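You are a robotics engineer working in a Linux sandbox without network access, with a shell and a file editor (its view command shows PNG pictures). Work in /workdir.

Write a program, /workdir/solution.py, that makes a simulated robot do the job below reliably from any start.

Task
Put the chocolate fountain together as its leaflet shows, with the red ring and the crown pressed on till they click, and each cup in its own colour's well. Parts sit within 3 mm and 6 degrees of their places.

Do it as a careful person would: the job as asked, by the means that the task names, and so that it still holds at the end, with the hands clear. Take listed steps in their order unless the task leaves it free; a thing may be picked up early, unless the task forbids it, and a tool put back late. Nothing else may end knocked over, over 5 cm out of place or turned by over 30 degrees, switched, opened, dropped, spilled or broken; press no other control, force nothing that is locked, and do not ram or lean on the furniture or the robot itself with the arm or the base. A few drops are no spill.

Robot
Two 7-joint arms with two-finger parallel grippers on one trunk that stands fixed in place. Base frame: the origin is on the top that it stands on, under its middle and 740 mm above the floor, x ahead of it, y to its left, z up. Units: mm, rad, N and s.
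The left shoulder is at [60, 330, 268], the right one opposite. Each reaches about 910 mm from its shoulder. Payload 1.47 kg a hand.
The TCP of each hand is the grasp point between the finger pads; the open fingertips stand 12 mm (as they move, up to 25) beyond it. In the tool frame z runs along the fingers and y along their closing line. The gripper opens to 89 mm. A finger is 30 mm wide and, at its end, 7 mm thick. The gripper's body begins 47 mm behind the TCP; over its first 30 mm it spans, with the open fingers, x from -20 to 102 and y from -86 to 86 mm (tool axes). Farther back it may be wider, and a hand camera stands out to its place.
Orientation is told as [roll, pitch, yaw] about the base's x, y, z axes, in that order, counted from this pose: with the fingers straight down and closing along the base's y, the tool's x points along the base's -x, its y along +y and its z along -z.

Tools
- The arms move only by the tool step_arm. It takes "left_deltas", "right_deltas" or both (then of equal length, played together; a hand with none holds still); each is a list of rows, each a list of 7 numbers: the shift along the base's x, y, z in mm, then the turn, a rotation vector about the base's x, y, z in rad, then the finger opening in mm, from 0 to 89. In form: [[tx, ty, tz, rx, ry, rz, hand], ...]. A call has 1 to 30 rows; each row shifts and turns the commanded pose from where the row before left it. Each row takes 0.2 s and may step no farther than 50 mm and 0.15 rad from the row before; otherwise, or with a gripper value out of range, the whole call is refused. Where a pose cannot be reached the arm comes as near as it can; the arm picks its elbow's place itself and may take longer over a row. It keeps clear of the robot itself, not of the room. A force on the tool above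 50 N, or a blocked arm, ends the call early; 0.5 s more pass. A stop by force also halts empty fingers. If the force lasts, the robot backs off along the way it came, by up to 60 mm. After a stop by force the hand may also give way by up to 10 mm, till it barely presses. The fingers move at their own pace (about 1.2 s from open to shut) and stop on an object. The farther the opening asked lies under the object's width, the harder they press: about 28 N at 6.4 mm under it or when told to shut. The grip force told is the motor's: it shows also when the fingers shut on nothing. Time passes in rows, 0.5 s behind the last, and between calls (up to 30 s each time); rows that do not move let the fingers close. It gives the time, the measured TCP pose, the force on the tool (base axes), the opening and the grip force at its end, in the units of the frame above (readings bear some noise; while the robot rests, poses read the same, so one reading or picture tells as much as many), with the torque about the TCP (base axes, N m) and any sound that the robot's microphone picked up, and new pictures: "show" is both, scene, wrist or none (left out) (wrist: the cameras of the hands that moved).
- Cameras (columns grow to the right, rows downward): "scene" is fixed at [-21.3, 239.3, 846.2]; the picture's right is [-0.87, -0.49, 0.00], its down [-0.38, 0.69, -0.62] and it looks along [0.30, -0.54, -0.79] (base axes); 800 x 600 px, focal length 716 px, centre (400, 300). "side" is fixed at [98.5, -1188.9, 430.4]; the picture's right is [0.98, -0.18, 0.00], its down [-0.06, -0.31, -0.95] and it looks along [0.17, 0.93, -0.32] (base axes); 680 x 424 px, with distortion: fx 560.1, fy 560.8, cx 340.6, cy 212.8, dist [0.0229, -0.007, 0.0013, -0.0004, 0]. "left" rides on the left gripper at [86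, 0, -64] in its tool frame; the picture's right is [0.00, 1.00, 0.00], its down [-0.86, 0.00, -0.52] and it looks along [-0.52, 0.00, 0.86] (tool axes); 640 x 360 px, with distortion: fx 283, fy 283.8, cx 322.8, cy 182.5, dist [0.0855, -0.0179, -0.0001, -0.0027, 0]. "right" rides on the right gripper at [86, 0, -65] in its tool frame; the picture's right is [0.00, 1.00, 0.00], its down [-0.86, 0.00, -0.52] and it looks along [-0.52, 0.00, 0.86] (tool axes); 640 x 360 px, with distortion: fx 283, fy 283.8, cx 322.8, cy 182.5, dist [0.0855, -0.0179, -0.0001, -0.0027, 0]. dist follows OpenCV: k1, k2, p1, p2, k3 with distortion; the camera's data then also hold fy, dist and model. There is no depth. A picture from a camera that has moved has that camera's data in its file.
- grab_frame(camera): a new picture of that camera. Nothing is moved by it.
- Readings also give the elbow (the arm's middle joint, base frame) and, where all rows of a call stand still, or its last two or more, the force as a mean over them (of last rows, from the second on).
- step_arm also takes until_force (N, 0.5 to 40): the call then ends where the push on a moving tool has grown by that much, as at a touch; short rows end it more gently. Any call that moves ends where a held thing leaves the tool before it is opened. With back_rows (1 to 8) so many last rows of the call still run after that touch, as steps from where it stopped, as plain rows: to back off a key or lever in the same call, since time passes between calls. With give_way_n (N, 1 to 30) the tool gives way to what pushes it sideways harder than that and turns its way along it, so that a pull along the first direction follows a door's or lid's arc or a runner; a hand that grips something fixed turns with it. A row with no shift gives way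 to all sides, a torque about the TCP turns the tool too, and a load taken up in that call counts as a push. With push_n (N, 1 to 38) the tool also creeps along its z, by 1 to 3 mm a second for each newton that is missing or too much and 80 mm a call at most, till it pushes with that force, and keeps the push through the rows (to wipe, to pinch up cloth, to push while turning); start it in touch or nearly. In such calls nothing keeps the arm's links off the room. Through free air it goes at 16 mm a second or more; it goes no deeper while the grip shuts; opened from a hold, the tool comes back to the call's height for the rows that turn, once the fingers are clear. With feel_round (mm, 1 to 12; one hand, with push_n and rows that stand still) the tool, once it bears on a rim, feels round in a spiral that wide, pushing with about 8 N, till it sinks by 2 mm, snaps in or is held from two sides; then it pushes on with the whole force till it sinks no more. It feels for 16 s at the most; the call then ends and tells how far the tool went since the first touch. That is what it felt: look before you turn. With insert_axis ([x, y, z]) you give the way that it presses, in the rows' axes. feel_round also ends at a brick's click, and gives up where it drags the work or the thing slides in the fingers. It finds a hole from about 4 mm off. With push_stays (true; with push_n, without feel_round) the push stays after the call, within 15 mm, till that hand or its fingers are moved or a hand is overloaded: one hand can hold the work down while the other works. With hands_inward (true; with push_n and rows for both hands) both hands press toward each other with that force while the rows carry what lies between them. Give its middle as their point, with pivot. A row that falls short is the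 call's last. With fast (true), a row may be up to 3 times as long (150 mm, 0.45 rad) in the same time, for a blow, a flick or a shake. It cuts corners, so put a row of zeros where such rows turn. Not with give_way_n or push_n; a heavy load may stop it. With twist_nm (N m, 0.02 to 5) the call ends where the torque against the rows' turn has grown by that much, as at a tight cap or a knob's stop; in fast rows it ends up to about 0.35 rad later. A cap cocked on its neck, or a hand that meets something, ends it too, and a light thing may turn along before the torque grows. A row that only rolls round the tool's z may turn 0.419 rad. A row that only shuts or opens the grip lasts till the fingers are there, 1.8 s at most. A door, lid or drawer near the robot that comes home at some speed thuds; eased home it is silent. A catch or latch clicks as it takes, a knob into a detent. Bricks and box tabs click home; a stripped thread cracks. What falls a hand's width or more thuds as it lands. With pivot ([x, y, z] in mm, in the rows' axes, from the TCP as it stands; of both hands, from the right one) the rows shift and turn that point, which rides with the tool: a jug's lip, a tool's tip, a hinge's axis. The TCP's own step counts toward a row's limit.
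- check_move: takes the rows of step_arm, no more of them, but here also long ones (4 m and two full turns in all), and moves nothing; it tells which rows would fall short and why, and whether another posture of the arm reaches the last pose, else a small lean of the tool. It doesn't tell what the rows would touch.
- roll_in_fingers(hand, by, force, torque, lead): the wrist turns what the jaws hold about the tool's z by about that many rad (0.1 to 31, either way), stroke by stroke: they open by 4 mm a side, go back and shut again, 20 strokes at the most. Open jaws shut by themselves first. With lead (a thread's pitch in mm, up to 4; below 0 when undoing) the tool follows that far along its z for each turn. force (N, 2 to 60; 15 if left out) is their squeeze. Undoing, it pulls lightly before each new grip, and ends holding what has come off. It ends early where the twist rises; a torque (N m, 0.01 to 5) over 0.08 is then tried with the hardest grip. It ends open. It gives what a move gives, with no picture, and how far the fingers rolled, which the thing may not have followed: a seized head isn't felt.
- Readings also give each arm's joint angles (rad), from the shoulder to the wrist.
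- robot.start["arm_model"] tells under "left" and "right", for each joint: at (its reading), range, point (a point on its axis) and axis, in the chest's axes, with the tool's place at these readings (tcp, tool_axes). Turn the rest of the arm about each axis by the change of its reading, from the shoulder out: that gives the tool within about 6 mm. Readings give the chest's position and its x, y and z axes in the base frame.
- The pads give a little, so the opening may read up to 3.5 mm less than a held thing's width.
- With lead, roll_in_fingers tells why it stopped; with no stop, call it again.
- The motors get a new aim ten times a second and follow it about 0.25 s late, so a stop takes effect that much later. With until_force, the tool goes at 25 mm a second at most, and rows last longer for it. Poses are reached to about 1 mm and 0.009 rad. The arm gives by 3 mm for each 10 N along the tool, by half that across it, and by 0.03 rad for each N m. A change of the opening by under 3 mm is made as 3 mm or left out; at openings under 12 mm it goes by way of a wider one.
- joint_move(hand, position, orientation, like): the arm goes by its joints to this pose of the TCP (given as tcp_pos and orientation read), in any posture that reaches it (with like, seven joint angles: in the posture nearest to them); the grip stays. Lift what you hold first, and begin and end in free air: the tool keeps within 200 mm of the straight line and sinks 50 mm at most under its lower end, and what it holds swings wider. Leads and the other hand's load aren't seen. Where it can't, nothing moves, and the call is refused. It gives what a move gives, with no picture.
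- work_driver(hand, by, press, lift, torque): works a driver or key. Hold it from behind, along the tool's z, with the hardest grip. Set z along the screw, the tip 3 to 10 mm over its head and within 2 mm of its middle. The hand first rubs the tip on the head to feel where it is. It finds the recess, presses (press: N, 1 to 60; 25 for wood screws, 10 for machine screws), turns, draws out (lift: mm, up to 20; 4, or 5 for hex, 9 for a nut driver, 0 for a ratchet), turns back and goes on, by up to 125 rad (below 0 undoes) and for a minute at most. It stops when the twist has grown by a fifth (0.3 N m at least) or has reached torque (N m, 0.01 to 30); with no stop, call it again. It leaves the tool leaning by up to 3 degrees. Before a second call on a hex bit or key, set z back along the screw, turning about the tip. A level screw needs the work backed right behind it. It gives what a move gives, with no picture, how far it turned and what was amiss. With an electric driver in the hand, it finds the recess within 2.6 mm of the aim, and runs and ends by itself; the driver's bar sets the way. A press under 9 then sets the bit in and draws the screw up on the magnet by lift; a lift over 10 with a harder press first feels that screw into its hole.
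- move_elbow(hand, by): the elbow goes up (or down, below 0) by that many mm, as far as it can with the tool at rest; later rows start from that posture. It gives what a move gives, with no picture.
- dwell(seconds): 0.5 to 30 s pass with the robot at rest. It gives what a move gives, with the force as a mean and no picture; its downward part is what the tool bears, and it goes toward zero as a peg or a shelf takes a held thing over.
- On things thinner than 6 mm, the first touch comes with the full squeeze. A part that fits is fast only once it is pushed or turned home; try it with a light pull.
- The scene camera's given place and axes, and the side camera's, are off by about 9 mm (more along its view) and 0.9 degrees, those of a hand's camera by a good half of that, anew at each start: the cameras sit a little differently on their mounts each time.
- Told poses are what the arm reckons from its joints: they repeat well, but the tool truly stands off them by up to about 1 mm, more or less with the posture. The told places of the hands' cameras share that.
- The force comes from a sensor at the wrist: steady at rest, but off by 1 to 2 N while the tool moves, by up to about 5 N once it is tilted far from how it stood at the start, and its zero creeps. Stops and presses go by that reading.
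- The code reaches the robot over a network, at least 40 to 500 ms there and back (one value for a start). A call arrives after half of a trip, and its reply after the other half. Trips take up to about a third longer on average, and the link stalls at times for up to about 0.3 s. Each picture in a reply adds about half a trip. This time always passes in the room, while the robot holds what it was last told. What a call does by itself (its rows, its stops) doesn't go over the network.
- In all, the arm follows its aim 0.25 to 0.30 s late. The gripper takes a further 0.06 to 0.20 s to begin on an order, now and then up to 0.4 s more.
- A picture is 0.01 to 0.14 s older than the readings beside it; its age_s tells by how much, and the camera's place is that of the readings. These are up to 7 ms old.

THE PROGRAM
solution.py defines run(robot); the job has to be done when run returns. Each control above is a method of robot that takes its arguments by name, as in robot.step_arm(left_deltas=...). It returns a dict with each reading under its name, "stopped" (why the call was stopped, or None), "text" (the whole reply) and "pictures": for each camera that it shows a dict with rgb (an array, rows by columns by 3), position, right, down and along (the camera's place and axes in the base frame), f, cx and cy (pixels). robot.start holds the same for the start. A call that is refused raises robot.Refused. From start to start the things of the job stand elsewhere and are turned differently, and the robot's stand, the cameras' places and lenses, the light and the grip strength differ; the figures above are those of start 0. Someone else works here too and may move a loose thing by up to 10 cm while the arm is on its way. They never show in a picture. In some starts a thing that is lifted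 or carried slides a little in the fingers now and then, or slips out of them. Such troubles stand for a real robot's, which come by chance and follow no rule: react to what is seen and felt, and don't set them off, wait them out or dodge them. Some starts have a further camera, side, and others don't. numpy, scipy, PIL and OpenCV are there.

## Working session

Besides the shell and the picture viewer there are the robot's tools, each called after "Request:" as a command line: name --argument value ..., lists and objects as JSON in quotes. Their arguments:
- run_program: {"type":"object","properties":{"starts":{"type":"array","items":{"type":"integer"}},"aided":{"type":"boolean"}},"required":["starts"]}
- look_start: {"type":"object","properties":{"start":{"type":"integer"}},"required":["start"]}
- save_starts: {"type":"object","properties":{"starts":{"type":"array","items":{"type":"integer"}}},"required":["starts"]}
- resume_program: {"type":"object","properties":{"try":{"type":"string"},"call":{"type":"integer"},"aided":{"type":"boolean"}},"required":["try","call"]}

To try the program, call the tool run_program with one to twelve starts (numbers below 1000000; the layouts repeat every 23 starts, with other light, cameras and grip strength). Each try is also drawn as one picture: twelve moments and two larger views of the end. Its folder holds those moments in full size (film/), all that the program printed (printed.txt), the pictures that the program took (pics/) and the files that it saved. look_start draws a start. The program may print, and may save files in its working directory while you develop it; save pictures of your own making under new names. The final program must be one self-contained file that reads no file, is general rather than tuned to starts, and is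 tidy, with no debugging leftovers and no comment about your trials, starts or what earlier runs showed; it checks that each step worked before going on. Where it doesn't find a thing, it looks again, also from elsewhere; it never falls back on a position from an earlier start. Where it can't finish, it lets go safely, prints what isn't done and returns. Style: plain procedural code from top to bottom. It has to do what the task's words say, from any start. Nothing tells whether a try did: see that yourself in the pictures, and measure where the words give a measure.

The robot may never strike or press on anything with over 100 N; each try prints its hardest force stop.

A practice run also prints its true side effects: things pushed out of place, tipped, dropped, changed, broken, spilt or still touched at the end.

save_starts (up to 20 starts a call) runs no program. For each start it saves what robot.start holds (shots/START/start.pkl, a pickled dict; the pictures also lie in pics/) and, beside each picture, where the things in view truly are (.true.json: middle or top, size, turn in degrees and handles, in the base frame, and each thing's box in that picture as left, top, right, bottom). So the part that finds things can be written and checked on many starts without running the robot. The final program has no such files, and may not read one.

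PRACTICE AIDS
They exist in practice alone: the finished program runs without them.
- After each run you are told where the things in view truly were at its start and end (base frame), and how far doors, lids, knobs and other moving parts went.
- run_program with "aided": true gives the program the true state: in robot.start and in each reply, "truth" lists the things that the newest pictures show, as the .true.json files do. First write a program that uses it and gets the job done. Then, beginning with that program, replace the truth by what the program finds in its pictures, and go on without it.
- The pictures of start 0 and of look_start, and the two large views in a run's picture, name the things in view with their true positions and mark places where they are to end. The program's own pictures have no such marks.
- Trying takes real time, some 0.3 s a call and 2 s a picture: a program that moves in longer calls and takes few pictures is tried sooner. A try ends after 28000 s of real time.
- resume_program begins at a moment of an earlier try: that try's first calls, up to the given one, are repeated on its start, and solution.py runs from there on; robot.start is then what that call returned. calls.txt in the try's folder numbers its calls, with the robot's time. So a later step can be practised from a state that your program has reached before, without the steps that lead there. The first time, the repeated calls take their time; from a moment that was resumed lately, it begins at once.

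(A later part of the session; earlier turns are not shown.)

Request:
run_program --starts '[140,141,142,143,144,145,146,147,148,149,150,151]'

```text
start 140: the program ran to its end; ended at 899 s after 586 calls; force stops 0; side effects: none; picture: runs/031_start140/film.png
truly, at the start (base frame, mm): fountain base middle [298.0, -270.0, 44.0], turned -90.0 degrees; fountain bowl middle [186.0, -100.0, 14.0], turned -93.0 degrees; fountain auger middle [287.0, -575.0, 61.0], turned -104.0 degrees; fountain tower middle [461.0, -321.0, 68.0], turned -81.0 degrees; large fountain tier middle [182.0, -438.0, 14.0], turned 9.0 degrees; medium fountain tier middle [448.0, 11.0, 14.0], turned 11.0 degrees; small fountain tier middle [368.0, -103.0, 14.0], turned 101.0 degrees; topping cup middle [478.0, -421.0, 17.0], turned -6.0 degrees; topping cup middle [480.0, -526.0, 17.0], turned -101.0 degrees; topping cup middle [357.0, -390.0, 17.0], turned -89.0 degrees; sealing ring middle [306.0, -9.0, 5.0], turned -81.0 degrees; fountain crown middle [351.0, -460.0, 12.0], turned 7.0 degrees; bee guard middle [462.0, 120.0, 7.0], turned -90.0 degrees; feeder flower middle [406.0, 112.0, 5.0], turned -39.0 degrees; spinner crank middle [764.0, -150.0, 288.0], turned to 0.0 degrees (shut 0.0, open 360.0); salad oil bottle middle [770.0, 30.0, 259.0], turned 170.0 degrees
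truly, at the end (base frame, mm): fountain base middle [298.0, -270.0, 44.0], turned -90.0 degrees; fountain bowl middle [325.0, -270.0, 64.0], turned -132.0 degrees; fountain auger middle [325.0, -270.0, 137.0], turned -31.0 degrees; fountain tower middle [325.0, -269.0, 122.0], turned -71.0 degrees; large fountain tier middle [324.0, -271.0, 108.0], turned 49.0 degrees; medium fountain tier middle [324.0, -270.0, 138.0], turned -19.0 degrees; small fountain tier middle [324.0, -269.0, 166.0], turned 99.0 degrees; topping cup middle [253.0, -210.0, 27.0], turned 15.0 degrees; topping cup middle [231.0, -270.0, 27.0], turned -42.0 degrees; topping cup middle [252.0, -330.0, 27.0], turned -68.0 degrees; sealing ring middle [325.0, -270.0, 71.0], turned -173.0 degrees; fountain crown middle [325.0, -269.0, 194.0], turned 0.0 degrees; feeder basin middle [295.0, 350.0, 12.0], turned -90.0 degrees; ant moat middle [400.0, 455.0, 11.0], turned -90.0 degrees; fountain leaflet middle [634.0, -380.0, 133.0], turned -90.0 degrees; feeder flower middle [405.0, 294.0, 5.0], turned -90.0 degrees
truly, parts that move: spinner crank turns from 0 (shut) to 360 (open) degrees: 0 at the start, 0 to 0 on the way, 0 at the end
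A move ended early at [ 325. -271.  101.]: stopped in row 1 (right hand): the held thing left the tool
A move ended early at [ 324. -270.  254.]: stopped in row 3 (right hand): the held thing left the tool
All parts are seen in their places

start 141: the program ran to its end; ended at 907 s after 613 calls; force stops 0; side effects: none; picture: runs/031_start141/film.png
truly, at the start (base frame, mm): fountain base middle [231.0, -309.0, 44.0], turned -98.0 degrees; fountain bowl middle [182.0, -90.0, 14.0], turned -152.0 degrees; fountain auger middle [352.0, -549.0, 61.0], turned -109.0 degrees; fountain tower middle [232.0, -617.0, 68.0], turned -94.0 degrees; large fountain tier middle [134.0, -503.0, 14.0], turned -65.0 degrees; medium fountain tier middle [345.0, -146.0, 14.0], turned 3.0 degrees; small fountain tier middle [395.0, -260.0, 14.0], turned -92.0 degrees; topping cup middle [420.0, -573.0, 17.0], turned 148.0 degrees; topping cup middle [318.0, -460.0, 17.0], turned -90.0 degrees; topping cup middle [503.0, -140.0, 17.0], turned -81.0 degrees; sealing ring middle [359.0, -6.0, 5.0], turned 81.0 degrees; fountain crown middle [405.0, -381.0, 12.0], turned 51.0 degrees; lid middle [720.0, -20.0, 354.0], turned 170.0 degrees; salad oil bottle middle [720.0, -20.0, 259.0], turned 170.0 degrees; spinner crank middle [714.0, -200.0, 288.0], turned to 0.0 degrees (shut 0.0, open 360.0); bee guard middle [412.0, 70.0, 7.0], turned -90.0 degrees
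truly, at the end (base frame, mm): fountain base middle [267.0, -326.0, 44.0], turned -112.0 degrees; fountain bowl middle [293.0, -336.0, 64.0], turned 166.0 degrees; fountain auger middle [292.0, -337.0, 137.0], turned -112.0 degrees; fountain tower middle [293.0, -336.0, 122.0], turned -55.0 degrees; large fountain tier middle [293.0, -337.0, 108.0], turned -5.0 degrees; medium fountain tier middle [293.0, -337.0, 138.0], turned -28.0 degrees; small fountain tier middle [293.0, -336.0, 166.0], turned -83.0 degrees; topping cup middle [248.0, -254.0, 27.0], turned 167.0 degrees; topping cup middle [206.0, -301.0, 27.0], turned 70.0 degrees; topping cup middle [204.0, -365.0, 27.0], turned -1.0 degrees; sealing ring middle [293.0, -337.0, 71.0], turned 60.0 degrees; fountain crown middle [293.0, -336.0, 194.0], turned 80.0 degrees; ant moat middle [350.0, 405.0, 11.0], turned -90.0 degrees; fountain leaflet middle [566.0, -415.0, 133.0], turned -89.0 degrees; feeder leaflet middle [584.0, 410.0, 133.0], turned -90.0 degrees; feeder flower middle [355.0, 244.0, 5.0], turned -90.0 degrees
truly, parts that move: spinner crank turns from 0 (shut) to 360 (open) degrees: 0 at the start, 0 to 0 on the way, 0 at the end
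A move ended early at [ 293. -337.  101.]: stopped in row 3 (right hand): the held thing left the tool
A move ended early at [ 291. -337.  257.]: stopped in row 3 (right hand): the held thing left the tool
All parts are seen in their places

start 142: the program ran to its end; ended at 1000 s after 594 calls; force stops 0; side effects: none; picture: runs/031_start142/film.png
truly, at the start (base frame, mm): fountain base middle [248.0, -320.0, 44.0], turned -90.0 degrees; fountain bowl middle [170.0, -91.0, 14.0], turned -68.0 degrees; fountain auger middle [345.0, -581.0, 61.0], turned -97.0 degrees; fountain tower middle [411.0, -573.0, 68.0], turned -79.0 degrees; large fountain tier middle [69.0, -467.0, 14.0], turned -116.0 degrees; medium fountain tier middle [346.0, -112.0, 14.0], turned -14.0 degrees; small fountain tier middle [400.0, -276.0, 14.0], turned 109.0 degrees; topping cup middle [250.0, -604.0, 17.0], turned 28.0 degrees; topping cup middle [393.0, -392.0, 17.0], turned -44.0 degrees; topping cup middle [199.0, -456.0, 17.0], turned -2.0 degrees; sealing ring middle [364.0, -16.0, 5.0], turned 119.0 degrees; fountain crown middle [448.0, -80.0, 12.0], turned 54.0 degrees; salad oil bottle middle [720.0, -20.0, 259.0], turned 170.0 degrees; bee guard middle [412.0, 70.0, 7.0], turned -90.0 degrees; feeder flower middle [356.0, 62.0, 5.0], turned -39.0 degrees; lid middle [720.0, -20.0, 354.0], turned 170.0 degrees
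truly, at the end (base frame, mm): fountain base middle [267.0, -335.0, 44.0], turned -110.0 degrees; fountain bowl middle [293.0, -344.0, 64.0], turned -98.0 degrees; fountain auger middle [293.0, -345.0, 137.0], turned -50.0 degrees; fountain tower middle [293.0, -344.0, 122.0], turned -50.0 degrees; large fountain tier middle [294.0, -343.0, 108.0], turned -22.0 degrees; medium fountain tier middle [293.0, -344.0, 138.0], turned -55.0 degrees; small fountain tier middle [293.0, -344.0, 166.0], turned 89.0 degrees; topping cup middle [246.0, -263.0, 27.0], turned 62.0 degrees; topping cup middle [204.0, -312.0, 27.0], turned 106.0 degrees; topping cup middle [205.0, -377.0, 27.0], turned 14.0 degrees; sealing ring middle [293.0, -344.0, 71.0], turned 123.0 degrees; fountain crown middle [293.0, -344.0, 194.0], turned 10.0 degrees; ant moat middle [350.0, 405.0, 11.0], turned -90.0 degrees; fountain leaflet middle [582.0, -411.0, 133.0], turned -88.0 degrees; feeder basin middle [245.0, 300.0, 12.0], turned -90.0 degrees; feeder leaflet middle [584.0, 410.0, 133.0], turned -90.0 degrees
truly, parts that move: spinner crank turns from 0 (shut) to 360 (open) degrees: 0 at the start, 0 to 0 on the way, 0 at the end
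A move ended early at [ 292. -345.  231.]: stopped in row 1 (right hand): the held thing left the tool
All parts are seen in their places

start 143: the program ran to its end; ended at 911 s after 565 calls; force stops 0; side effects: none; picture: runs/031_start143/film.png
truly, at the start (base frame, mm): fountain base middle [270.0, -272.0, 44.0], turned -85.0 degrees; fountain bowl middle [243.0, -89.0, 14.0], turned -88.0 degrees; fountain auger middle [336.0, -558.0, 61.0], turned -70.0 degrees; fountain tower middle [350.0, -439.0, 68.0], turned -4.0 degrees; large fountain tier middle [221.0, -505.0, 14.0], turned -133.0 degrees; medium fountain tier middle [538.0, -54.0, 14.0], turned 110.0 degrees; small fountain tier middle [469.0, -181.0, 14.0], turned 158.0 degrees; topping cup middle [447.0, -553.0, 17.0], turned 16.0 degrees; topping cup middle [406.0, -368.0, 17.0], turned 176.0 degrees; topping cup middle [376.0, -105.0, 17.0], turned -6.0 degrees; sealing ring middle [404.0, 41.0, 5.0], turned 30.0 degrees; fountain crown middle [446.0, -304.0, 12.0], turned 0.0 degrees; feeder flower middle [406.0, 112.0, 5.0], turned -39.0 degrees; bee guard middle [462.0, 120.0, 7.0], turned -90.0 degrees; fountain leaflet middle [634.0, -380.0, 133.0], turned -90.0 degrees; feeder flower middle [405.0, 172.0, 5.0], turned -56.0 degrees
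truly, at the end (base frame, mm): fountain base middle [270.0, -272.0, 44.0], turned -85.0 degrees; fountain bowl middle [298.0, -270.0, 64.0], turned -116.0 degrees; fountain auger middle [298.0, -269.0, 137.0], turned -25.0 degrees; fountain tower middle [298.0, -269.0, 122.0], turned 18.0 degrees; large fountain tier middle [297.0, -270.0, 108.0], turned -102.0 degrees; medium fountain tier middle [298.0, -270.0, 138.0], turned 101.0 degrees; small fountain tier middle [297.0, -269.0, 166.0], turned 139.0 degrees; topping cup middle [221.0, -215.0, 27.0], turned 76.0 degrees; topping cup middle [204.0, -277.0, 27.0], turned -53.0 degrees; topping cup middle [231.0, -335.0, 27.0], turned -55.0 degrees; sealing ring middle [297.0, -269.0, 71.0], turned -6.0 degrees; fountain crown middle [298.0, -269.0, 194.0], turned 24.0 degrees; feeder flower middle [405.0, 294.0, 5.0], turned -90.0 degrees; bee guard middle [462.0, 285.0, 7.0], turned -90.0 degrees; fountain leaflet middle [634.0, -380.0, 133.0], turned -90.0 degrees; feeder flower middle [405.0, 233.0, 5.0], turned -73.0 degrees
truly, parts that move: spinner crank turns from 0 (shut) to 360 (open) degrees: 0 at the start, 0 to 0 on the way, 0 at the end
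A move ended early at [ 293. -271.  231.]: stopped in row 1 (right hand): the held thing left the tool
All parts are seen in their places

start 144: the program ran to its end; ended at 1616 s after 837 calls; force stops 0; side effects: none; picture: runs/031_start144/film.png
truly, at the start (base frame, mm): fountain base middle [314.0, -271.0, 44.0], turned -93.0 degrees; fountain bowl middle [167.0, -5.0, 14.0], turned -16.0 degrees; fountain auger middle [364.0, -569.0, 61.0], turned -93.0 degrees; fountain tower middle [459.0, -522.0, 68.0], turned 6.0 degrees; large fountain tier middle [151.0, -495.0, 14.0], turned -135.0 degrees; medium fountain tier middle [410.0, -120.0, 14.0], turned -90.0 degrees; small fountain tier middle [480.0, -218.0, 14.0], turned -91.0 degrees; topping cup middle [468.0, -297.0, 17.0], turned -136.0 degrees; topping cup middle [304.0, -470.0, 17.0], turned 105.0 degrees; topping cup middle [400.0, -404.0, 17.0], turned 162.0 degrees; sealing ring middle [549.0, -92.0, 5.0], turned 27.0 degrees; fountain crown middle [303.0, -110.0, 12.0], turned 171.0 degrees; bee guard middle [462.0, 120.0, 7.0], turned -90.0 degrees; feeder flower middle [406.0, 112.0, 5.0], turned -39.0 degrees; salad oil bottle middle [770.0, 30.0, 259.0], turned 170.0 degrees; bee guard middle [462.0, 175.0, 7.0], turned -90.0 degrees
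truly, at the end (base frame, mm): fountain base middle [314.0, -271.0, 44.0], turned -93.0 degrees; fountain bowl middle [342.0, -273.0, 64.0], turned -63.0 degrees; fountain auger middle [341.0, -273.0, 137.0], turned -91.0 degrees; fountain tower middle [342.0, -272.0, 122.0], turned 25.0 degrees; large fountain tier middle [341.0, -272.0, 108.0], turned -69.0 degrees; medium fountain tier middle [342.0, -272.0, 138.0], turned -80.0 degrees; small fountain tier middle [342.0, -272.0, 166.0], turned -80.0 degrees; topping cup middle [273.0, -208.0, 27.0], turned -96.0 degrees; topping cup middle [248.0, -268.0, 27.0], turned -157.0 degrees; topping cup middle [267.0, -330.0, 27.0], turned 172.0 degrees; sealing ring middle [341.0, -273.0, 71.0], turned 39.0 degrees; fountain crown middle [342.0, -272.0, 194.0], turned 143.0 degrees; feeder basin middle [295.0, 350.0, 12.0], turned -90.0 degrees; ant moat middle [400.0, 455.0, 11.0], turned -90.0 degrees; fountain leaflet middle [634.0, -380.0, 133.0], turned -90.0 degrees; feeder flower middle [405.0, 294.0, 5.0], turned -90.0 degrees
truly, parts that move: spinner crank turns from 0 (shut) to 360 (open) degrees: 0 at the start, 0 to 0 on the way, 0 at the end
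The bowl was not taken; trying again
A move ended early at [ 356. -489.  130.]: stopped in row 9 (right hand): the held thing left the tool
The auger left the fingers
The auger is not upright; turning it
A move ended early at [ 163. -482.   89.]: stopped in row 5 (right hand): the held thing left the tool
The large tier left the fingers
A move ended early at [ 337. -273.  253.]: stopped in row 3 (right hand): the held thing left the tool
All parts are seen in their places

start 145: the program ran to its end; ended at 1186 s after 696 calls; force stops 0; side effects: none; picture: runs/031_start145/film.png
truly, at the start (base frame, mm): fountain base middle [211.0, -314.0, 44.0], turned -178.0 degrees; fountain bowl middle [195.0, -26.0, 14.0], turned 52.0 degrees; fountain auger middle [386.0, -522.0, 61.0], turned -76.0 degrees; fountain tower middle [372.0, -445.0, 68.0], turned 35.0 degrees; large fountain tier middle [260.0, -488.0, 14.0], turned -88.0 degrees; medium fountain tier middle [362.0, -103.0, 14.0], turned -88.0 degrees; small fountain tier middle [356.0, -266.0, 14.0], turned 12.0 degrees; topping cup middle [464.0, -396.0, 17.0], turned 83.0 degrees; topping cup middle [488.0, -578.0, 17.0], turned -25.0 degrees; topping cup middle [449.0, -498.0, 17.0], turned 168.0 degrees; sealing ring middle [566.0, -101.0, 5.0], turned -151.0 degrees; fountain crown middle [471.0, -314.0, 12.0], turned -89.0 degrees; fountain leaflet middle [634.0, -380.0, 133.0], turned -90.0 degrees; feeder flower middle [406.0, 112.0, 5.0], turned -39.0 degrees; bee guard middle [462.0, 120.0, 7.0], turned -90.0 degrees; feeder flower middle [405.0, 172.0, 5.0], turned -56.0 degrees
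truly, at the end (base frame, mm): fountain base middle [215.0, -304.0, 44.0], turned 161.0 degrees; fountain bowl middle [206.0, -330.0, 64.0], turned -26.0 degrees; fountain auger middle [206.0, -330.0, 137.0], turned -18.0 degrees; fountain tower middle [206.0, -330.0, 122.0], turned 25.0 degrees; large fountain tier middle [207.0, -331.0, 108.0], turned -68.0 degrees; medium fountain tier middle [207.0, -330.0, 138.0], turned -119.0 degrees; small fountain tier middle [206.0, -330.0, 166.0], turned 22.0 degrees; topping cup middle [287.0, -281.0, 27.0], turned 42.0 degrees; topping cup middle [236.0, -241.0, 27.0], turned -46.0 degrees; topping cup middle [173.0, -242.0, 27.0], turned 169.0 degrees; sealing ring middle [206.0, -330.0, 71.0], turned 115.0 degrees; fountain crown middle [206.0, -330.0, 194.0], turned -74.0 degrees; feeder basin middle [295.0, 350.0, 12.0], turned -90.0 degrees; ant moat middle [400.0, 455.0, 11.0], turned -90.0 degrees; feeder flower middle [405.0, 294.0, 5.0], turned -90.0 degrees; bee guard middle [462.0, 285.0, 7.0], turned -90.0 degrees
truly, parts that move: spinner crank turns from 0 (shut) to 360 (open) degrees: 0 at the start, 0 to 0 on the way, 0 at the end
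A move ended early at [ 205. -329.  230.]: stopped in row 1 (right hand): the held thing left the tool
All parts are seen in their places

start 146: the program ran to its end; ended at 1126 s after 669 calls; force stops 0; side effects: none; picture: runs/031_start146/film.png
truly, at the start (base frame, mm): fountain base middle [235.0, -316.0, 44.0], turned -92.0 degrees; fountain bowl middle [191.0, -45.0, 14.0], turned -177.0 degrees; fountain auger middle [395.0, -586.0, 61.0], turned -97.0 degrees; fountain tower middle [317.0, -531.0, 68.0], turned -5.0 degrees; large fountain tier middle [64.0, -532.0, 14.0], turned -169.0 degrees; medium fountain tier middle [366.0, -158.0, 14.0], turned -73.0 degrees; small fountain tier middle [416.0, -273.0, 14.0], turned -92.0 degrees; topping cup middle [201.0, -528.0, 17.0], turned -35.0 degrees; topping cup middle [420.0, -509.0, 17.0], turned 52.0 degrees; topping cup middle [318.0, -458.0, 17.0], turned -84.0 degrees; sealing ring middle [231.0, -170.0, 5.0], turned -175.0 degrees; fountain crown middle [373.0, -360.0, 12.0], turned -99.0 degrees; feeder flower middle [356.0, 62.0, 5.0], turned -39.0 degrees; bee guard middle [412.0, 70.0, 7.0], turned -90.0 degrees; lid middle [720.0, -20.0, 354.0], turned 170.0 degrees; salad oil bottle middle [720.0, -20.0, 259.0], turned 170.0 degrees
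truly, at the end (base frame, mm): fountain base middle [263.0, -292.0, 44.0], turned -71.0 degrees; fountain bowl middle [289.0, -283.0, 64.0], turned 162.0 degrees; fountain auger middle [289.0, -283.0, 137.0], turned -13.0 degrees; fountain tower middle [289.0, -283.0, 122.0], turned 54.0 degrees; large fountain tier middle [290.0, -282.0, 108.0], turned -110.0 degrees; medium fountain tier middle [290.0, -282.0, 138.0], turned -74.0 degrees; small fountain tier middle [289.0, -282.0, 166.0], turned -77.0 degrees; topping cup middle [202.0, -249.0, 27.0], turned 66.0 degrees; topping cup middle [200.0, -313.0, 27.0], turned 121.0 degrees; topping cup middle [241.0, -363.0, 27.0], turned -45.0 degrees; sealing ring middle [289.0, -283.0, 71.0], turned 161.0 degrees; fountain crown middle [289.0, -283.0, 194.0], turned -104.0 degrees; ant moat middle [350.0, 405.0, 11.0], turned -90.0 degrees; feeder basin middle [245.0, 300.0, 12.0], turned -90.0 degrees; feeder leaflet middle [584.0, 410.0, 133.0], turned -90.0 degrees; fountain leaflet middle [584.0, -430.0, 133.0], turned -90.0 degrees
truly, parts that move: spinner crank turns from 0 (shut) to 360 (open) degrees: 0 at the start, 0 to 0 on the way, 0 at the end
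A move ended early at [ 286. -283.  101.]: stopped in row 7 (right hand): the held thing left the tool
The crown was not taken; trying again
All parts are seen in their places

start 147: the program ran to its end; ended at 830 s after 565 calls; force stops 0; side effects: none; picture: runs/031_start147/film.png
truly, at the start (base frame, mm): fountain base middle [317.0, -288.0, 44.0], turned -90.0 degrees; fountain bowl middle [271.0, -99.0, 14.0], turned -86.0 degrees; fountain auger middle [295.0, -427.0, 61.0], turned -122.0 degrees; fountain tower middle [396.0, -478.0, 68.0], turned 4.0 degrees; large fountain tier middle [178.0, -510.0, 14.0], turned -163.0 degrees; medium fountain tier middle [472.0, -119.0, 14.0], turned -89.0 degrees; small fountain tier middle [468.0, -238.0, 14.0], turned -92.0 degrees; topping cup middle [394.0, -552.0, 17.0], turned 13.0 degrees; topping cup middle [471.0, -464.0, 17.0], turned 143.0 degrees; topping cup middle [165.0, -260.0, 17.0], turned -139.0 degrees; sealing ring middle [473.0, -1.0, 5.0], turned 31.0 degrees; fountain crown middle [477.0, -362.0, 12.0], turned -93.0 degrees; feeder flower middle [406.0, 112.0, 5.0], turned -39.0 degrees; fountain leaflet middle [628.0, -374.0, 133.0], turned -90.0 degrees; bee guard middle [462.0, 120.0, 7.0], turned -90.0 degrees; spinner crank middle [764.0, -150.0, 288.0], turned to 0.0 degrees (shut 0.0, open 360.0)
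truly, at the end (base frame, mm): fountain base middle [317.0, -288.0, 44.0], turned -90.0 degrees; fountain bowl middle [344.0, -288.0, 64.0], turned -116.0 degrees; fountain auger middle [344.0, -288.0, 137.0], turned -90.0 degrees; fountain tower middle [344.0, -288.0, 122.0], turned 34.0 degrees; large fountain tier middle [345.0, -288.0, 108.0], turned -115.0 degrees; medium fountain tier middle [344.0, -288.0, 138.0], turned -98.0 degrees; small fountain tier middle [344.0, -288.0, 166.0], turned -102.0 degrees; topping cup middle [272.0, -228.0, 27.0], turned 65.0 degrees; topping cup middle [250.0, -288.0, 27.0], turned -167.0 degrees; topping cup middle [272.0, -348.0, 27.0], turned 81.0 degrees; sealing ring middle [344.0, -288.0, 71.0], turned -9.0 degrees; fountain crown middle [344.0, -288.0, 194.0], turned -58.0 degrees; feeder basin middle [295.0, 350.0, 12.0], turned -90.0 degrees; fountain leaflet middle [628.0, -374.0, 133.0], turned -90.0 degrees; feeder flower middle [405.0, 294.0, 5.0], turned -90.0 degrees; bee guard middle [462.0, 285.0, 7.0], turned -90.0 degrees
truly, parts that move: spinner crank turns from 0 (shut) to 360 (open) degrees: 0 at the start, 0 to 0 on the way, 0 at the end
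A move ended early at [ 344. -288.  231.]: stopped in row 2 (right hand): the held thing left the tool
All parts are seen in their places

start 148: the program ran to its end; ended at 1046 s after 620 calls; force stops 0; side effects: none; picture: runs/031_start148/film.png
truly, at the start (base frame, mm): fountain base middle [223.0, -287.0, 44.0], turned -87.0 degrees; fountain bowl middle [235.0, -91.0, 14.0], turned 87.0 degrees; fountain auger middle [310.0, -528.0, 61.0], turned -82.0 degrees; fountain tower middle [391.0, -549.0, 68.0], turned -168.0 degrees; large fountain tier middle [189.0, -558.0, 14.0], turned 134.0 degrees; medium fountain tier middle [364.0, -115.0, 14.0], turned -89.0 degrees; small fountain tier middle [409.0, -253.0, 14.0], turned 90.0 degrees; topping cup middle [82.0, -422.0, 17.0], turned 8.0 degrees; topping cup middle [412.0, -472.0, 17.0], turned 63.0 degrees; topping cup middle [265.0, -414.0, 17.0], turned -85.0 degrees; sealing ring middle [511.0, -124.0, 5.0], turned -115.0 degrees; fountain crown middle [400.0, -372.0, 12.0], turned -158.0 degrees; lid middle [720.0, -20.0, 354.0], turned 170.0 degrees; salad oil bottle middle [720.0, -20.0, 259.0], turned 170.0 degrees; spinner crank middle [714.0, -200.0, 288.0], turned to 0.0 degrees (shut 0.0, open 360.0); fountain leaflet middle [584.0, -430.0, 133.0], turned -90.0 degrees
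truly, at the end (base frame, mm): fountain base middle [267.0, -291.0, 44.0], turned -101.0 degrees; fountain bowl middle [294.0, -296.0, 64.0], turned 57.0 degrees; fountain auger middle [294.0, -296.0, 137.0], turned -41.0 degrees; fountain tower middle [294.0, -297.0, 122.0], turned -137.0 degrees; large fountain tier middle [294.0, -298.0, 108.0], turned -166.0 degrees; medium fountain tier middle [293.0, -297.0, 138.0], turned -98.0 degrees; small fountain tier middle [294.0, -297.0, 166.0], turned 111.0 degrees; topping cup middle [234.0, -222.0, 27.0], turned -170.0 degrees; topping cup middle [202.0, -279.0, 27.0], turned 100.0 degrees; topping cup middle [212.0, -342.0, 27.0], turned -65.0 degrees; sealing ring middle [293.0, -296.0, 71.0], turned -53.0 degrees; fountain crown middle [294.0, -297.0, 194.0], turned -132.0 degrees; ant moat middle [350.0, 405.0, 11.0], turned -90.0 degrees; feeder basin middle [245.0, 300.0, 12.0], turned -90.0 degrees; fountain leaflet middle [584.0, -430.0, 133.0], turned -90.0 degrees; feeder leaflet middle [584.0, 410.0, 133.0], turned -90.0 degrees
truly, parts that move: spinner crank turns from 0 (shut) to 360 (open) degrees: 0 at the start, 0 to 0 on the way, 0 at the end
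All parts are seen in their places

start 149: the program ran to its end; ended at 932 s after 630 calls; force stops 0; side effects: none; picture: runs/031_start149/film.png
truly, at the start (base frame, mm): fountain base middle [245.0, -400.0, 44.0], turned -85.0 degrees; fountain bowl middle [98.0, -183.0, 14.0], turned 75.0 degrees; fountain auger middle [339.0, -669.0, 61.0], turned -67.0 degrees; fountain tower middle [114.0, -641.0, 68.0], turned -180.0 degrees; large fountain tier middle [7.0, -520.0, 14.0], turned -89.0 degrees; medium fountain tier middle [266.0, -223.0, 14.0], turned -99.0 degrees; small fountain tier middle [452.0, -161.0, 14.0], turned 62.0 degrees; topping cup middle [387.0, -411.0, 17.0], turned 66.0 degrees; topping cup middle [364.0, -597.0, 17.0], turned -10.0 degrees; topping cup middle [387.0, -506.0, 17.0], turned 91.0 degrees; sealing ring middle [276.0, -98.0, 5.0], turned 135.0 degrees; fountain crown middle [257.0, -575.0, 12.0], turned -28.0 degrees; lid middle [670.0, -70.0, 354.0], turned 170.0 degrees; salad oil bottle middle [670.0, -70.0, 259.0], turned 170.0 degrees; bee guard middle [362.0, 20.0, 7.0], turned -90.0 degrees; feeder flower middle [306.0, 12.0, 5.0], turned -39.0 degrees
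truly, at the end (base frame, mm): fountain base middle [244.0, -432.0, 44.0], turned -96.0 degrees; fountain bowl middle [271.0, -436.0, 64.0], turned -44.0 degrees; fountain auger middle [271.0, -435.0, 137.0], turned -37.0 degrees; fountain tower middle [272.0, -435.0, 122.0], turned -139.0 degrees; large fountain tier middle [272.0, -435.0, 108.0], turned -38.0 degrees; medium fountain tier middle [272.0, -435.0, 138.0], turned -149.0 degrees; small fountain tier middle [272.0, -436.0, 166.0], turned 11.0 degrees; topping cup middle [205.0, -369.0, 27.0], turned 57.0 degrees; topping cup middle [178.0, -427.0, 27.0], turned 39.0 degrees; topping cup middle [194.0, -489.0, 27.0], turned 80.0 degrees; sealing ring middle [271.0, -435.0, 71.0], turned 89.0 degrees; fountain crown middle [272.0, -435.0, 194.0], turned -1.0 degrees; fountain leaflet middle [534.0, -480.0, 133.0], turned -90.0 degrees; ant moat middle [300.0, 355.0, 11.0], turned -90.0 degrees; feeder leaflet middle [534.0, 360.0, 133.0], turned -90.0 degrees; feeder basin middle [195.0, 250.0, 12.0], turned -90.0 degrees
truly, parts that move: spinner crank turns from 0 (shut) to 360 (open) degrees: 0 at the start, 0 to 0 on the way, 0 at the end
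A move ended early at [ 269. -434.  101.]: stopped in row 3 (right hand): the held thing left the tool
A move ended early at [ 266. -432.  262.]: stopped in row 3 (right hand): the held thing left the tool
All parts are seen in their places

start 150: the program ran to its end; ended at 956 s after 598 calls; force stops 0; side effects: none; picture: runs/031_start150/film.png
truly, at the start (base frame, mm): fountain base middle [240.0, -328.0, 44.0], turned -84.0 degrees; fountain bowl middle [174.0, -132.0, 14.0], turned 7.0 degrees; fountain auger middle [314.0, -622.0, 61.0], turned -76.0 degrees; fountain tower middle [411.0, -496.0, 68.0], turned 28.0 degrees; large fountain tier middle [164.0, -494.0, 14.0], turned -84.0 degrees; medium fountain tier middle [458.0, -125.0, 14.0], turned 161.0 degrees; small fountain tier middle [422.0, -264.0, 14.0], turned -79.0 degrees; topping cup middle [400.0, -580.0, 17.0], turned 92.0 degrees; topping cup middle [342.0, -179.0, 17.0], turned 131.0 degrees; topping cup middle [274.0, -486.0, 17.0], turned -133.0 degrees; sealing ring middle [326.0, -8.0, 5.0], turned -122.0 degrees; fountain crown middle [422.0, -407.0, 12.0], turned 169.0 degrees; fountain leaflet middle [584.0, -430.0, 133.0], turned -90.0 degrees; bee guard middle [412.0, 70.0, 7.0], turned -90.0 degrees; feeder flower middle [356.0, 62.0, 5.0], turned -39.0 degrees; salad oil bottle middle [720.0, -20.0, 259.0], turned 170.0 degrees
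truly, at the end (base frame, mm): fountain base middle [279.0, -339.0, 44.0], turned -82.0 degrees; fountain bowl middle [306.0, -335.0, 64.0], turned -31.0 degrees; fountain auger middle [306.0, -336.0, 137.0], turned -22.0 degrees; fountain tower middle [306.0, -336.0, 122.0], turned 50.0 degrees; large fountain tier middle [307.0, -337.0, 108.0], turned -34.0 degrees; medium fountain tier middle [307.0, -336.0, 138.0], turned 114.0 degrees; small fountain tier middle [307.0, -336.0, 166.0], turned -42.0 degrees; topping cup middle [226.0, -286.0, 27.0], turned 122.0 degrees; topping cup middle [212.0, -349.0, 27.0], turned 62.0 degrees; topping cup middle [244.0, -406.0, 27.0], turned -114.0 degrees; sealing ring middle [306.0, -336.0, 71.0], turned -131.0 degrees; fountain crown middle [306.0, -336.0, 194.0], turned -154.0 degrees; ant moat middle [350.0, 405.0, 11.0], turned -90.0 degrees; fountain leaflet middle [584.0, -430.0, 133.0], turned -90.0 degrees; feeder basin middle [245.0, 300.0, 12.0], turned -90.0 degrees; feeder leaflet middle [584.0, 410.0, 133.0], turned -90.0 degrees
truly, parts that move: spinner crank turns from 0 (shut) to 360 (open) degrees: 0 at the start, 0 to 0 on the way, 0 at the end
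A move ended early at [ 303. -337.  256.]: stopped in row 3 (right hand): the held thing left the tool
All parts are seen in their places

start 151: the program ran to its end; ended at 1160 s after 598 calls; force stops 0; side effects: none; picture: runs/031_start151/film.png
truly, at the start (base frame, mm): fountain base middle [226.0, -325.0, 44.0], turned -91.0 degrees; fountain bowl middle [209.0, -128.0, 14.0], turned -174.0 degrees; fountain auger middle [365.0, -616.0, 61.0], turned -114.0 degrees; fountain tower middle [335.0, -524.0, 68.0], turned 26.0 degrees; large fountain tier middle [142.0, -536.0, 14.0], turned 162.0 degrees; medium fountain tier middle [356.0, -133.0, 14.0], turned 15.0 degrees; small fountain tier middle [407.0, -334.0, 14.0], turned -125.0 degrees; topping cup middle [270.0, -618.0, 17.0], turned -78.0 degrees; topping cup middle [365.0, -434.0, 17.0], turned 7.0 degrees; topping cup middle [255.0, -535.0, 17.0], turned 21.0 degrees; sealing ring middle [349.0, -20.0, 5.0], turned -119.0 degrees; fountain crown middle [526.0, -149.0, 12.0], turned -104.0 degrees; salad oil bottle middle [720.0, -20.0, 259.0], turned 170.0 degrees; lid middle [720.0, -20.0, 354.0], turned 170.0 degrees; spinner crank middle [714.0, -200.0, 288.0], turned to 0.0 degrees (shut 0.0, open 360.0); bee guard middle [412.0, 70.0, 7.0], turned -90.0 degrees
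truly, at the end (base frame, mm): fountain base middle [266.0, -312.0, 44.0], turned -69.0 degrees; fountain bowl middle [291.0, -303.0, 64.0], turned 145.0 degrees; fountain auger middle [291.0, -303.0, 137.0], turned -69.0 degrees; fountain tower middle [292.0, -302.0, 122.0], turned 55.0 degrees; large fountain tier middle [291.0, -302.0, 108.0], turned -136.0 degrees; medium fountain tier middle [291.0, -302.0, 138.0], turned 4.0 degrees; small fountain tier middle [292.0, -302.0, 166.0], turned -107.0 degrees; topping cup middle [202.0, -270.0, 27.0], turned 89.0 degrees; topping cup middle [203.0, -335.0, 27.0], turned 46.0 degrees; topping cup middle [245.0, -384.0, 27.0], turned 62.0 degrees; sealing ring middle [291.0, -303.0, 71.0], turned -132.0 degrees; fountain crown middle [292.0, -302.0, 194.0], turned -79.0 degrees; ant moat middle [350.0, 405.0, 11.0], turned -90.0 degrees; fountain leaflet middle [577.0, -418.0, 133.0], turned -91.0 degrees; feeder basin middle [245.0, 300.0, 12.0], turned -90.0 degrees; feeder leaflet middle [584.0, 410.0, 133.0], turned -90.0 degrees
truly, parts that move: spinner crank turns from 0 (shut) to 360 (open) degrees: 0 at the start, 0 to 0 on the way, 0 at the end
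A move ended early at [ 289. -301.  230.]: stopped in row 1 (right hand): the held thing left the tool
All parts are seen in their places
```

```bash
cd /workdir; python3 dev/ends.py 031; cmp solution.py dev/final_v7.py && echo same
```

```text
same
```

View /tmp/ends.png

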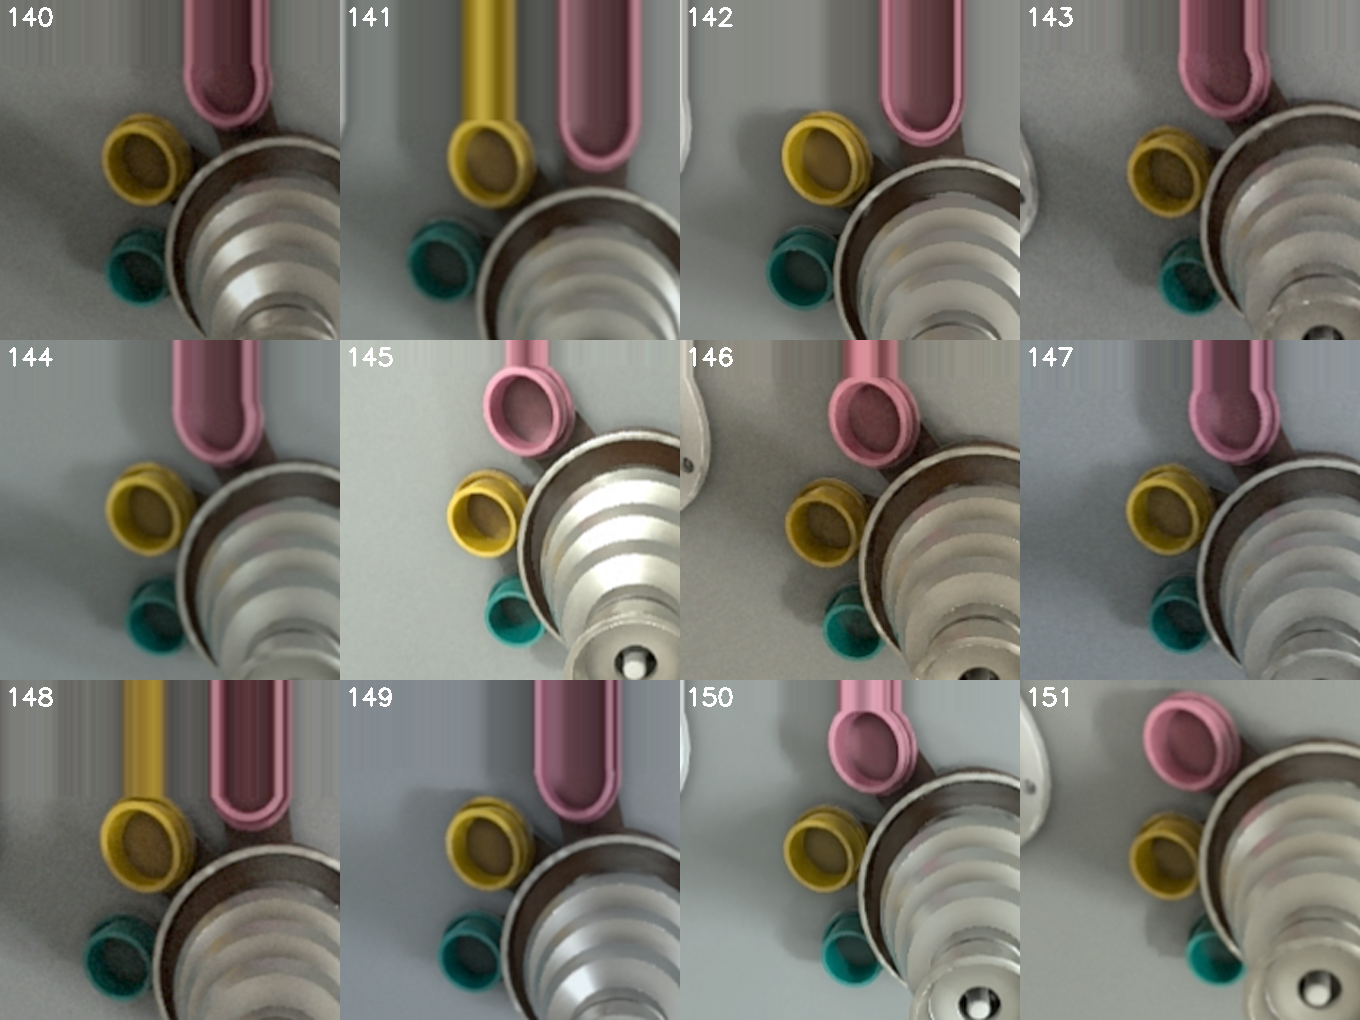

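```bash
cd /workdir; sed -n 80,345p src/b_vision.py
```

```text
                continue
            grazing = (r + (r2 - r) * (towards[2] - z) / (z2 - z)) / (np.hypot(*towards[:2]) + 1e-6)
            for side in (1, -1) if abs(grazing) < 1 else ():
                out = heading(np.arctan2(towards[1], towards[0]) + side * np.arccos(grazing))
                line = np.linspace(r * out + z * UP, r2 * out + z2 * UP, int((z - z2) / 4) + 2)
                edges.append((at + line[1:-1], line[1] - line[0], np.cross(UP, at)))
    if name == "auger":
        height, climb = np.arange(*FLIGHT_ENDS, 0.6), FLIGHT_PITCH / (2 * np.pi)
        angle = spin + height / climb
        for lift in (0, FLIGHT_THICKNESS):
            edges.append((FLIGHT_RADIUS * heading(angle) + (height[:, None] + lift) * UP,
                          heading(angle + np.pi / 2) + climb / FLIGHT_RADIUS * UP, -climb * UP))
    points, tangents, drift = (np.vstack([edge[k] + 0 * edge[0] for edge in edges]) for k in range(3))
    rays = (eye - points) / np.linalg.norm(eye - points, axis=1, keepdims=True)
    seen = np.ones(len(points), bool)
    for shape, at in pieces_of(name, spin):
        along = points[:, None] - at + rays[:, None] * np.arange(1.5, 120, 1.5)[:, None]
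        seen &= ~inside(shape, along * [1.02, 1.02, 1], spin).any(1)
    return points[seen], tangents[seen], drift[seen]


def leaflet_outline(spin):
    corners = np.array([(0, -1, 0), (0, 1, 0), (1, 1, 1), (1, -1, 1)]) * LEAFLET @ turn(2, spin).T
    points = np.vstack([np.linspace(a, b, 42)[1:-1] for a, b in zip(corners, np.roll(corners, -1, 0))])
    return points, np.repeat(np.roll(corners, -1, 0) - corners, 40, 0) / 300, np.cross(UP, points)


# ---------------------------------------------------------------- pictures

def edge_field(colours):
    """Edge strength and direction at each pixel, as a vector at twice the angle of the gradient."""
    gx, gy = cv2.Sobel(colours, -1, 1, 0) / 8, cv2.Sobel(colours, -1, 0, 1) / 8
    xx, yy, xy = (product @ np.ones(3, np.float32) for product in (gx * gx, gy * gy, gx * gy))
    return np.dstack([xx - yy, 2 * xy]) / (xx + yy + 0.02 ** 2)[..., None] ** 0.75


def make_view(picture, tcp, axes, opening):
    colours = cv2.GaussianBlur(np.log(picture["rgb"].astype(np.float32) + 12), (0, 0), 0.7)
    hand = carried(np.vstack([finger_balls(opening) + [0, 0, 0, 1], palm_balls(opening)[[0, 1, 8, 9]]]), tcp, axes)
    return dict(lens=[picture["f"], picture.get("fy", picture["f"]), picture["cx"], picture["cy"]],
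                dist=np.array(picture.get("dist", np.zeros(5)), float), eye=np.array(picture["position"], float),
                axes=np.array([picture[k] for k in ("right", "down", "along")], float).T,
                colours=colours, edges=edge_field(colours), hand=hand)


def camera_pose(view, mount=None):
    """The camera's place and axes, corrected for how it sits on its mount."""
    mount = state["mount"] if mount is None else mount
    return view["eye"] + view["axes"] @ mount[:3], view["axes"] @ Rotation.from_rotvec(mount[3:]).as_matrix()


def project(view, points, mount=None):
    eye, axes = camera_pose(view, mount)
    local = (points - eye) @ axes
    x, y = np.moveaxis((local[..., :2] / np.maximum(local[..., 2:], 1)).clip(-1.4, 1.4), -1, 0)
    (k1, k2, p1, p2, k3), (fx, fy, cx, cy), r = view["dist"], view["lens"], x * x + y * y
    return np.stack([cx + fx * (x * k + 2 * p1 * x * y + p2 * (r + 2 * x * x)),
                     cy + fy * (y * k + p1 * (r + 2 * y * y) + 2 * p2 * x * y)], -1)


def sample(image, pixels):
    return cv2.remap(image, np.atleast_2d(pixels[..., 0]).astype(np.float32),
                     np.atleast_2d(pixels[..., 1]).astype(np.float32), cv2.INTER_LINEAR)


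def open_area(view):
    """1 where the picture is not covered by the hand."""
    eye, axes = camera_pose(view)
    area = np.zeros(view["edges"].shape[:2], np.float32)
    area[2:-2, 2:-2] = 1
    depth = (view["hand"][:, :3] - eye) @ axes[:, 2]
    pixels = project(view, view["hand"][:, :3])
    radii = view["lens"][0] * view["hand"][:, 3] / np.maximum(depth, 30)
    for group in (np.r_[:17], np.r_[17:34], np.r_[12:17, 34, 35], np.r_[29:34, 36, 37]):
        rims = pixels[group, None] + radii[group, None, None] * heading(np.arange(12) * np.pi / 6)[:, :2]
        cv2.fillConvexPoly(area, cv2.convexHull(np.int32(rims.reshape(-1, 2))), 0)
    if "load" in view:
        cv2.fillConvexPoly(area, cv2.convexHull(np.int32(project(view, view["load"]))), 0)
    return area


def pivot_of(name):
    return 0.7 * SECTION.get(shape_of(name), [(0, 0)])[0][1] * UP


def posed(name, place, change):
    """A place (origin, axes, spin) shifted along and tilted about its own axes, and spun."""
    origin, axes, spin = place
    tilted = axes @ turn(0, change[3]) @ turn(1, change[4])
    return origin + axes @ change[:3] + (axes - tilted) @ pivot_of(name), tilted, spin + change[5]


def expected_edges(view, name, place):
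    """Where a thing's edges should show, their directions, and how they move with its place."""
    origin, axes, spin = place
    eye = (camera_pose(view)[0] - origin) @ axes
    points, tangents, drift = leaflet_outline(spin) if name == "leaflet" else outline(name, spin, eye)
    pixels = project(view, origin + points @ axes.T)
    shifts = [tangents, *np.eye(3), *np.cross(np.eye(3)[:2, None], points - pivot_of(name)), drift]
    moves = np.array([project(view, origin + (points + 1e-3 * s) @ axes.T) - pixels for s in shifts]) / 1e-3
    angle = 2 * np.arctan2(moves[0, :, 1], moves[0, :, 0])
    seen = sample(open_area(view), pixels)[0] > 0.9
    return pixels[seen], -heading(angle[seen])[:, :2].astype(np.float32), moves[1:, seen], len(pixels)


def edge_support(view, expected, changes):
    """For each change of place and each edge point, how strongly the picture shows that edge."""
    pixels, directions, moves, _ = expected
    field = sample(view["edges"], np.float32(pixels) + np.tensordot(np.float32(changes), np.float32(moves), 1))
    return field[..., 0] * directions[:, 0] + field[..., 1] * directions[:, 1]


def share_seen(view, expected, change):
    """The share of a thing's edges that show; it counts for less if most are out of sight, unless behind a load."""
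    count = len(expected[0]) if "load" in view else max(len(expected[0]), 0.6 * expected[3])
    return np.tanh(edge_support(view, expected, change) / 0.2).sum() / count if len(expected[0]) > 25 else 0


def fit(views, name, place, span):
    """Fits a thing's edges to the pictures, within the span of shifts, tilts and spin.

    Returns its place and, for each picture, the share of its edges that show there."""
    random, span = state["random"], np.array(span, float)
    for scale, count in ((1, 40 * np.prod(1 + span[:3]) * np.prod(1 + 10 * span[3:]) / 5), (0.1, 100)):
        terms = [(view, expected_edges(view, name, place)) for view in views]
        usable = [(view, expected) for view, expected in terms if len(expected[0]) > 25]
        if not usable:
            return place, np.zeros(len(views))
        changes = random.uniform(-scale, scale, (int(np.clip(count, 100, 12000)), 6)) * span
        for spread in scale * 0.1 * 0.5 ** np.arange(6):
            support = np.hstack([sum(edge_support(*term, some).sum(1) for term in usable)
                                 for some in np.array_split(changes, len(changes) // 1000 + 1)])
            support /= sum(len(expected[0]) for _, expected in usable)
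            best = changes[np.argsort(0.03 * ((changes / (span + 1e-9))[:, :5] ** 2).sum(1) - support)[:10]]
            changes = np.vstack([best, np.repeat(best, 15, 0) + random.normal(0, spread, (150, 6)) * span])
        place = posed(name, place, best[0])
    return place, np.array([share_seen(view, expected, best[:1]) for view, expected in terms])


def fit_sparingly(view, name, place, spans):
    """Fits within ever wider spans; a wider one counts only if the thing shows clearly better for it."""
    best, best_share = place, -1
    for span in spans:
        found, (share,) = fit([view], name, place, span)
        if share > best_share + 0.1:
            best, best_share = found, share
    return best, best_share


# ---------------------------------------------------------------- finding things

TABLE = (-60, 660, -760, 260)
CELL = 1.5
HUES = {"ring": 2, "pink cup": -17, "yellow cup": 47, "teal cup": 177, "base": 20, "tower": 20}
TELLING_EDGES = {"base": (0, 2), "bowl": (0, 1), "ring": (0, 1), "large tier": (0, 1, 3), "medium tier": (0, 1, 3),
                 "small tier": (0, 1, 3), "crown": (0, 1, 5), "cup": (0, 1), "tower": (0, 1), "auger": ()}


def upright(point, spin=0.0):
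    return np.array(point, float), np.eye(3), spin


def is_upright(place):
    return place[1][2, 2] > 0.7


def is_lying(place):
    return abs(place[1][2, 2]) <= 0.7


def end_for_end(name, place):
    """The place of a part that takes the same room but points the other way."""
    origin, axes, spin = place
    return origin + height_of(name) * axes[:, 2], axes @ turn(1, np.pi), spin


def table_colour(views):
    points = np.stack(np.meshgrid(np.arange(100, 430, 8), np.arange(-550, 100, 8), 0), -1).reshape(-1, 3)
    return np.median(np.vstack([sample(view["colours"], project(view, points))[0][
        sample(open_area(view), project(view, points))[0] > 0.9] for view in views]), 0)


def likeness(colours, name):
    """How nearly each colour has the hue of this thing, up to 1; the auger is only lighter than the table."""
    red, green, blue = np.moveaxis(colours - state["table colour"], -1, 0)
    if name == "auger":
        return np.clip(red / 0.4, -0.25, 1)
    a, b = red - (green + blue) / 2, 0.866 * (green - blue)
    off = (np.degrees(np.arctan2(b, a)) - HUES[name] + 180) % 360 - 180
    return np.clip(np.hypot(a, b) / 0.1 - 1, 0, 1) * np.clip(2 - np.abs(off) / (20 if "teal" in name else 7), 0, 1)


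def plan_pixels(view, height):
    """For each cell of the table, the pixel that shows it at this height."""
    xs, ys = np.arange(*TABLE[:2], 8 * CELL), np.arange(*TABLE[2:], 8 * CELL)
    coarse = project(view, np.stack(np.meshgrid(xs + 3.5 * CELL, ys + 3.5 * CELL, height), -1)[:, :, 0])
    return cv2.resize(np.float32(coarse), None, fx=8, fy=8)


def ring_kernel(radius, width=1.0):
    """A thin ring of cells that sums to 1, and twice the angle of each cell."""
    x, y = CELL * np.mgrid[-int(radius / CELL + 3):int(radius / CELL + 3) + 1,
                           -int(radius / CELL + 3):int(radius / CELL + 3) + 1][::-1]
    ring = np.exp(-0.5 * ((np.hypot(x, y) - radius) / width) ** 2)
    return np.float32(ring / ring.sum()), np.float32(2 * np.arctan2(y, x))


def evidence(view, name):
    """For each cell of the table, how much the picture looks as if the thing stood there."""
    section, area, terms = SECTION[shape_of(name)], open_area(view), []
    for radius, height in (section[k] for k in TELLING_EDGES[shape_of(name)]):
        pixels = plan_pixels(view, height)
        field = edge_field(sample(view["colours"], pixels))
        field *= (sample(area, pixels) / (cv2.magnitude(field[..., 0], field[..., 1]) + 0.15))[..., None]
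        ring, angle = ring_kernel(radius)
        terms.append(cv2.filter2D(field[..., 0], -1, ring * np.cos(angle))
                     + cv2.filter2D(field[..., 1], -1, ring * np.sin(angle)))
    if name == "auger":
        light, contrasts = likeness(view["colours"], name), []
        for height in (25, 45, 65, 85):
            pixels = plan_pixels(view, height)
            plan = sample(light, pixels)
            contrast = cv2.filter2D(plan, -1, ring_kernel(5, 3)[0]) - cv2.filter2D(plan, -1, ring_kernel(21, 2)[0])
            contrasts.append(np.tanh(2 * contrast) * sample(area, pixels))
        return (np.mean(contrasts, 0) + np.min(contrasts, 0)) / 2
    score = np.mean(terms, 0)
    if name in HUES:
        hue = likeness(view["colours"], name) * area
        rings = {"base": [(40, 50)], "tower": [(15, 20), (15, 60), (15, 100)]}.get(name, [np.mean(section[:2], 0)])
        score = 0.5 * score + 0.4 * np.min([cv2.filter2D(sample(hue, plan_pixels(view, height)), -1,
                                                         ring_kernel(radius)[0]) for radius, height in rings], 0)
    return score


def peaks(score, count, taken):
    """The points of the table with the highest scores, outside the cylinders that are taken."""
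    for x, y, radius, _ in taken:
        cv2.circle(score, (int((x - TABLE[0]) / CELL), int((y - TABLE[2]) / CELL)), int((radius + 8) / CELL), -1, -1)
    spots = []
    for _ in range(count):
        column, row = cv2.minMaxLoc(score)[3]
        spots.append(np.array([TABLE[0] + CELL * column, TABLE[2] + CELL * row, 0]))
        cv2.circle(score, (column, row), 25, -1, -1)
    return spots


def standing_spots(views, name, slack, count, taken=()):
    """The likeliest points for a thing to stand; the pictures may disagree by the slack."""
    near = cv2.getStructuringElement(cv2.MORPH_ELLIPSE, (2 * int(slack / CELL) + 1,) * 2)
    maps = np.sort([cv2.dilate(evidence(view, name), near) for view in views], 0)
    return peaks(cv2.GaussianBlur(maps[-2:].mean(0), (0, 0), 1 + slack / 4), count, taken)


def lying_places(views, name, taken):
    """For each way that a toppled part may point, the likeliest place for it to lie."""
    radius, half = LYING_RADIUS[shape_of(name)], height_of(name) / 2
    tint, cover = 0, 0.5
    for view in views:
        pixels, area = plan_pixels(view, radius), open_area(view)
        tint = tint + sample(likeness(view["colours"], name) * area, pixels)
        cover = cover + sample(area, pixels)
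    xs, ys = np.meshgrid(TABLE[0] + CELL * np.arange(tint.shape[1]), TABLE[2] + CELL * np.arange(tint.shape[0]))
    tint = tint * (gap_to_room(np.dstack([xs, ys, 0 * xs, 0 * xs])[:, :, None], taken) > 0)
    cells, places = CELL * np.stack(np.meshgrid(np.arange(-64, 65), np.arange(-64, 65)), -1), []
    for angle in np.radians(np.arange(0, 360, 15)):
```

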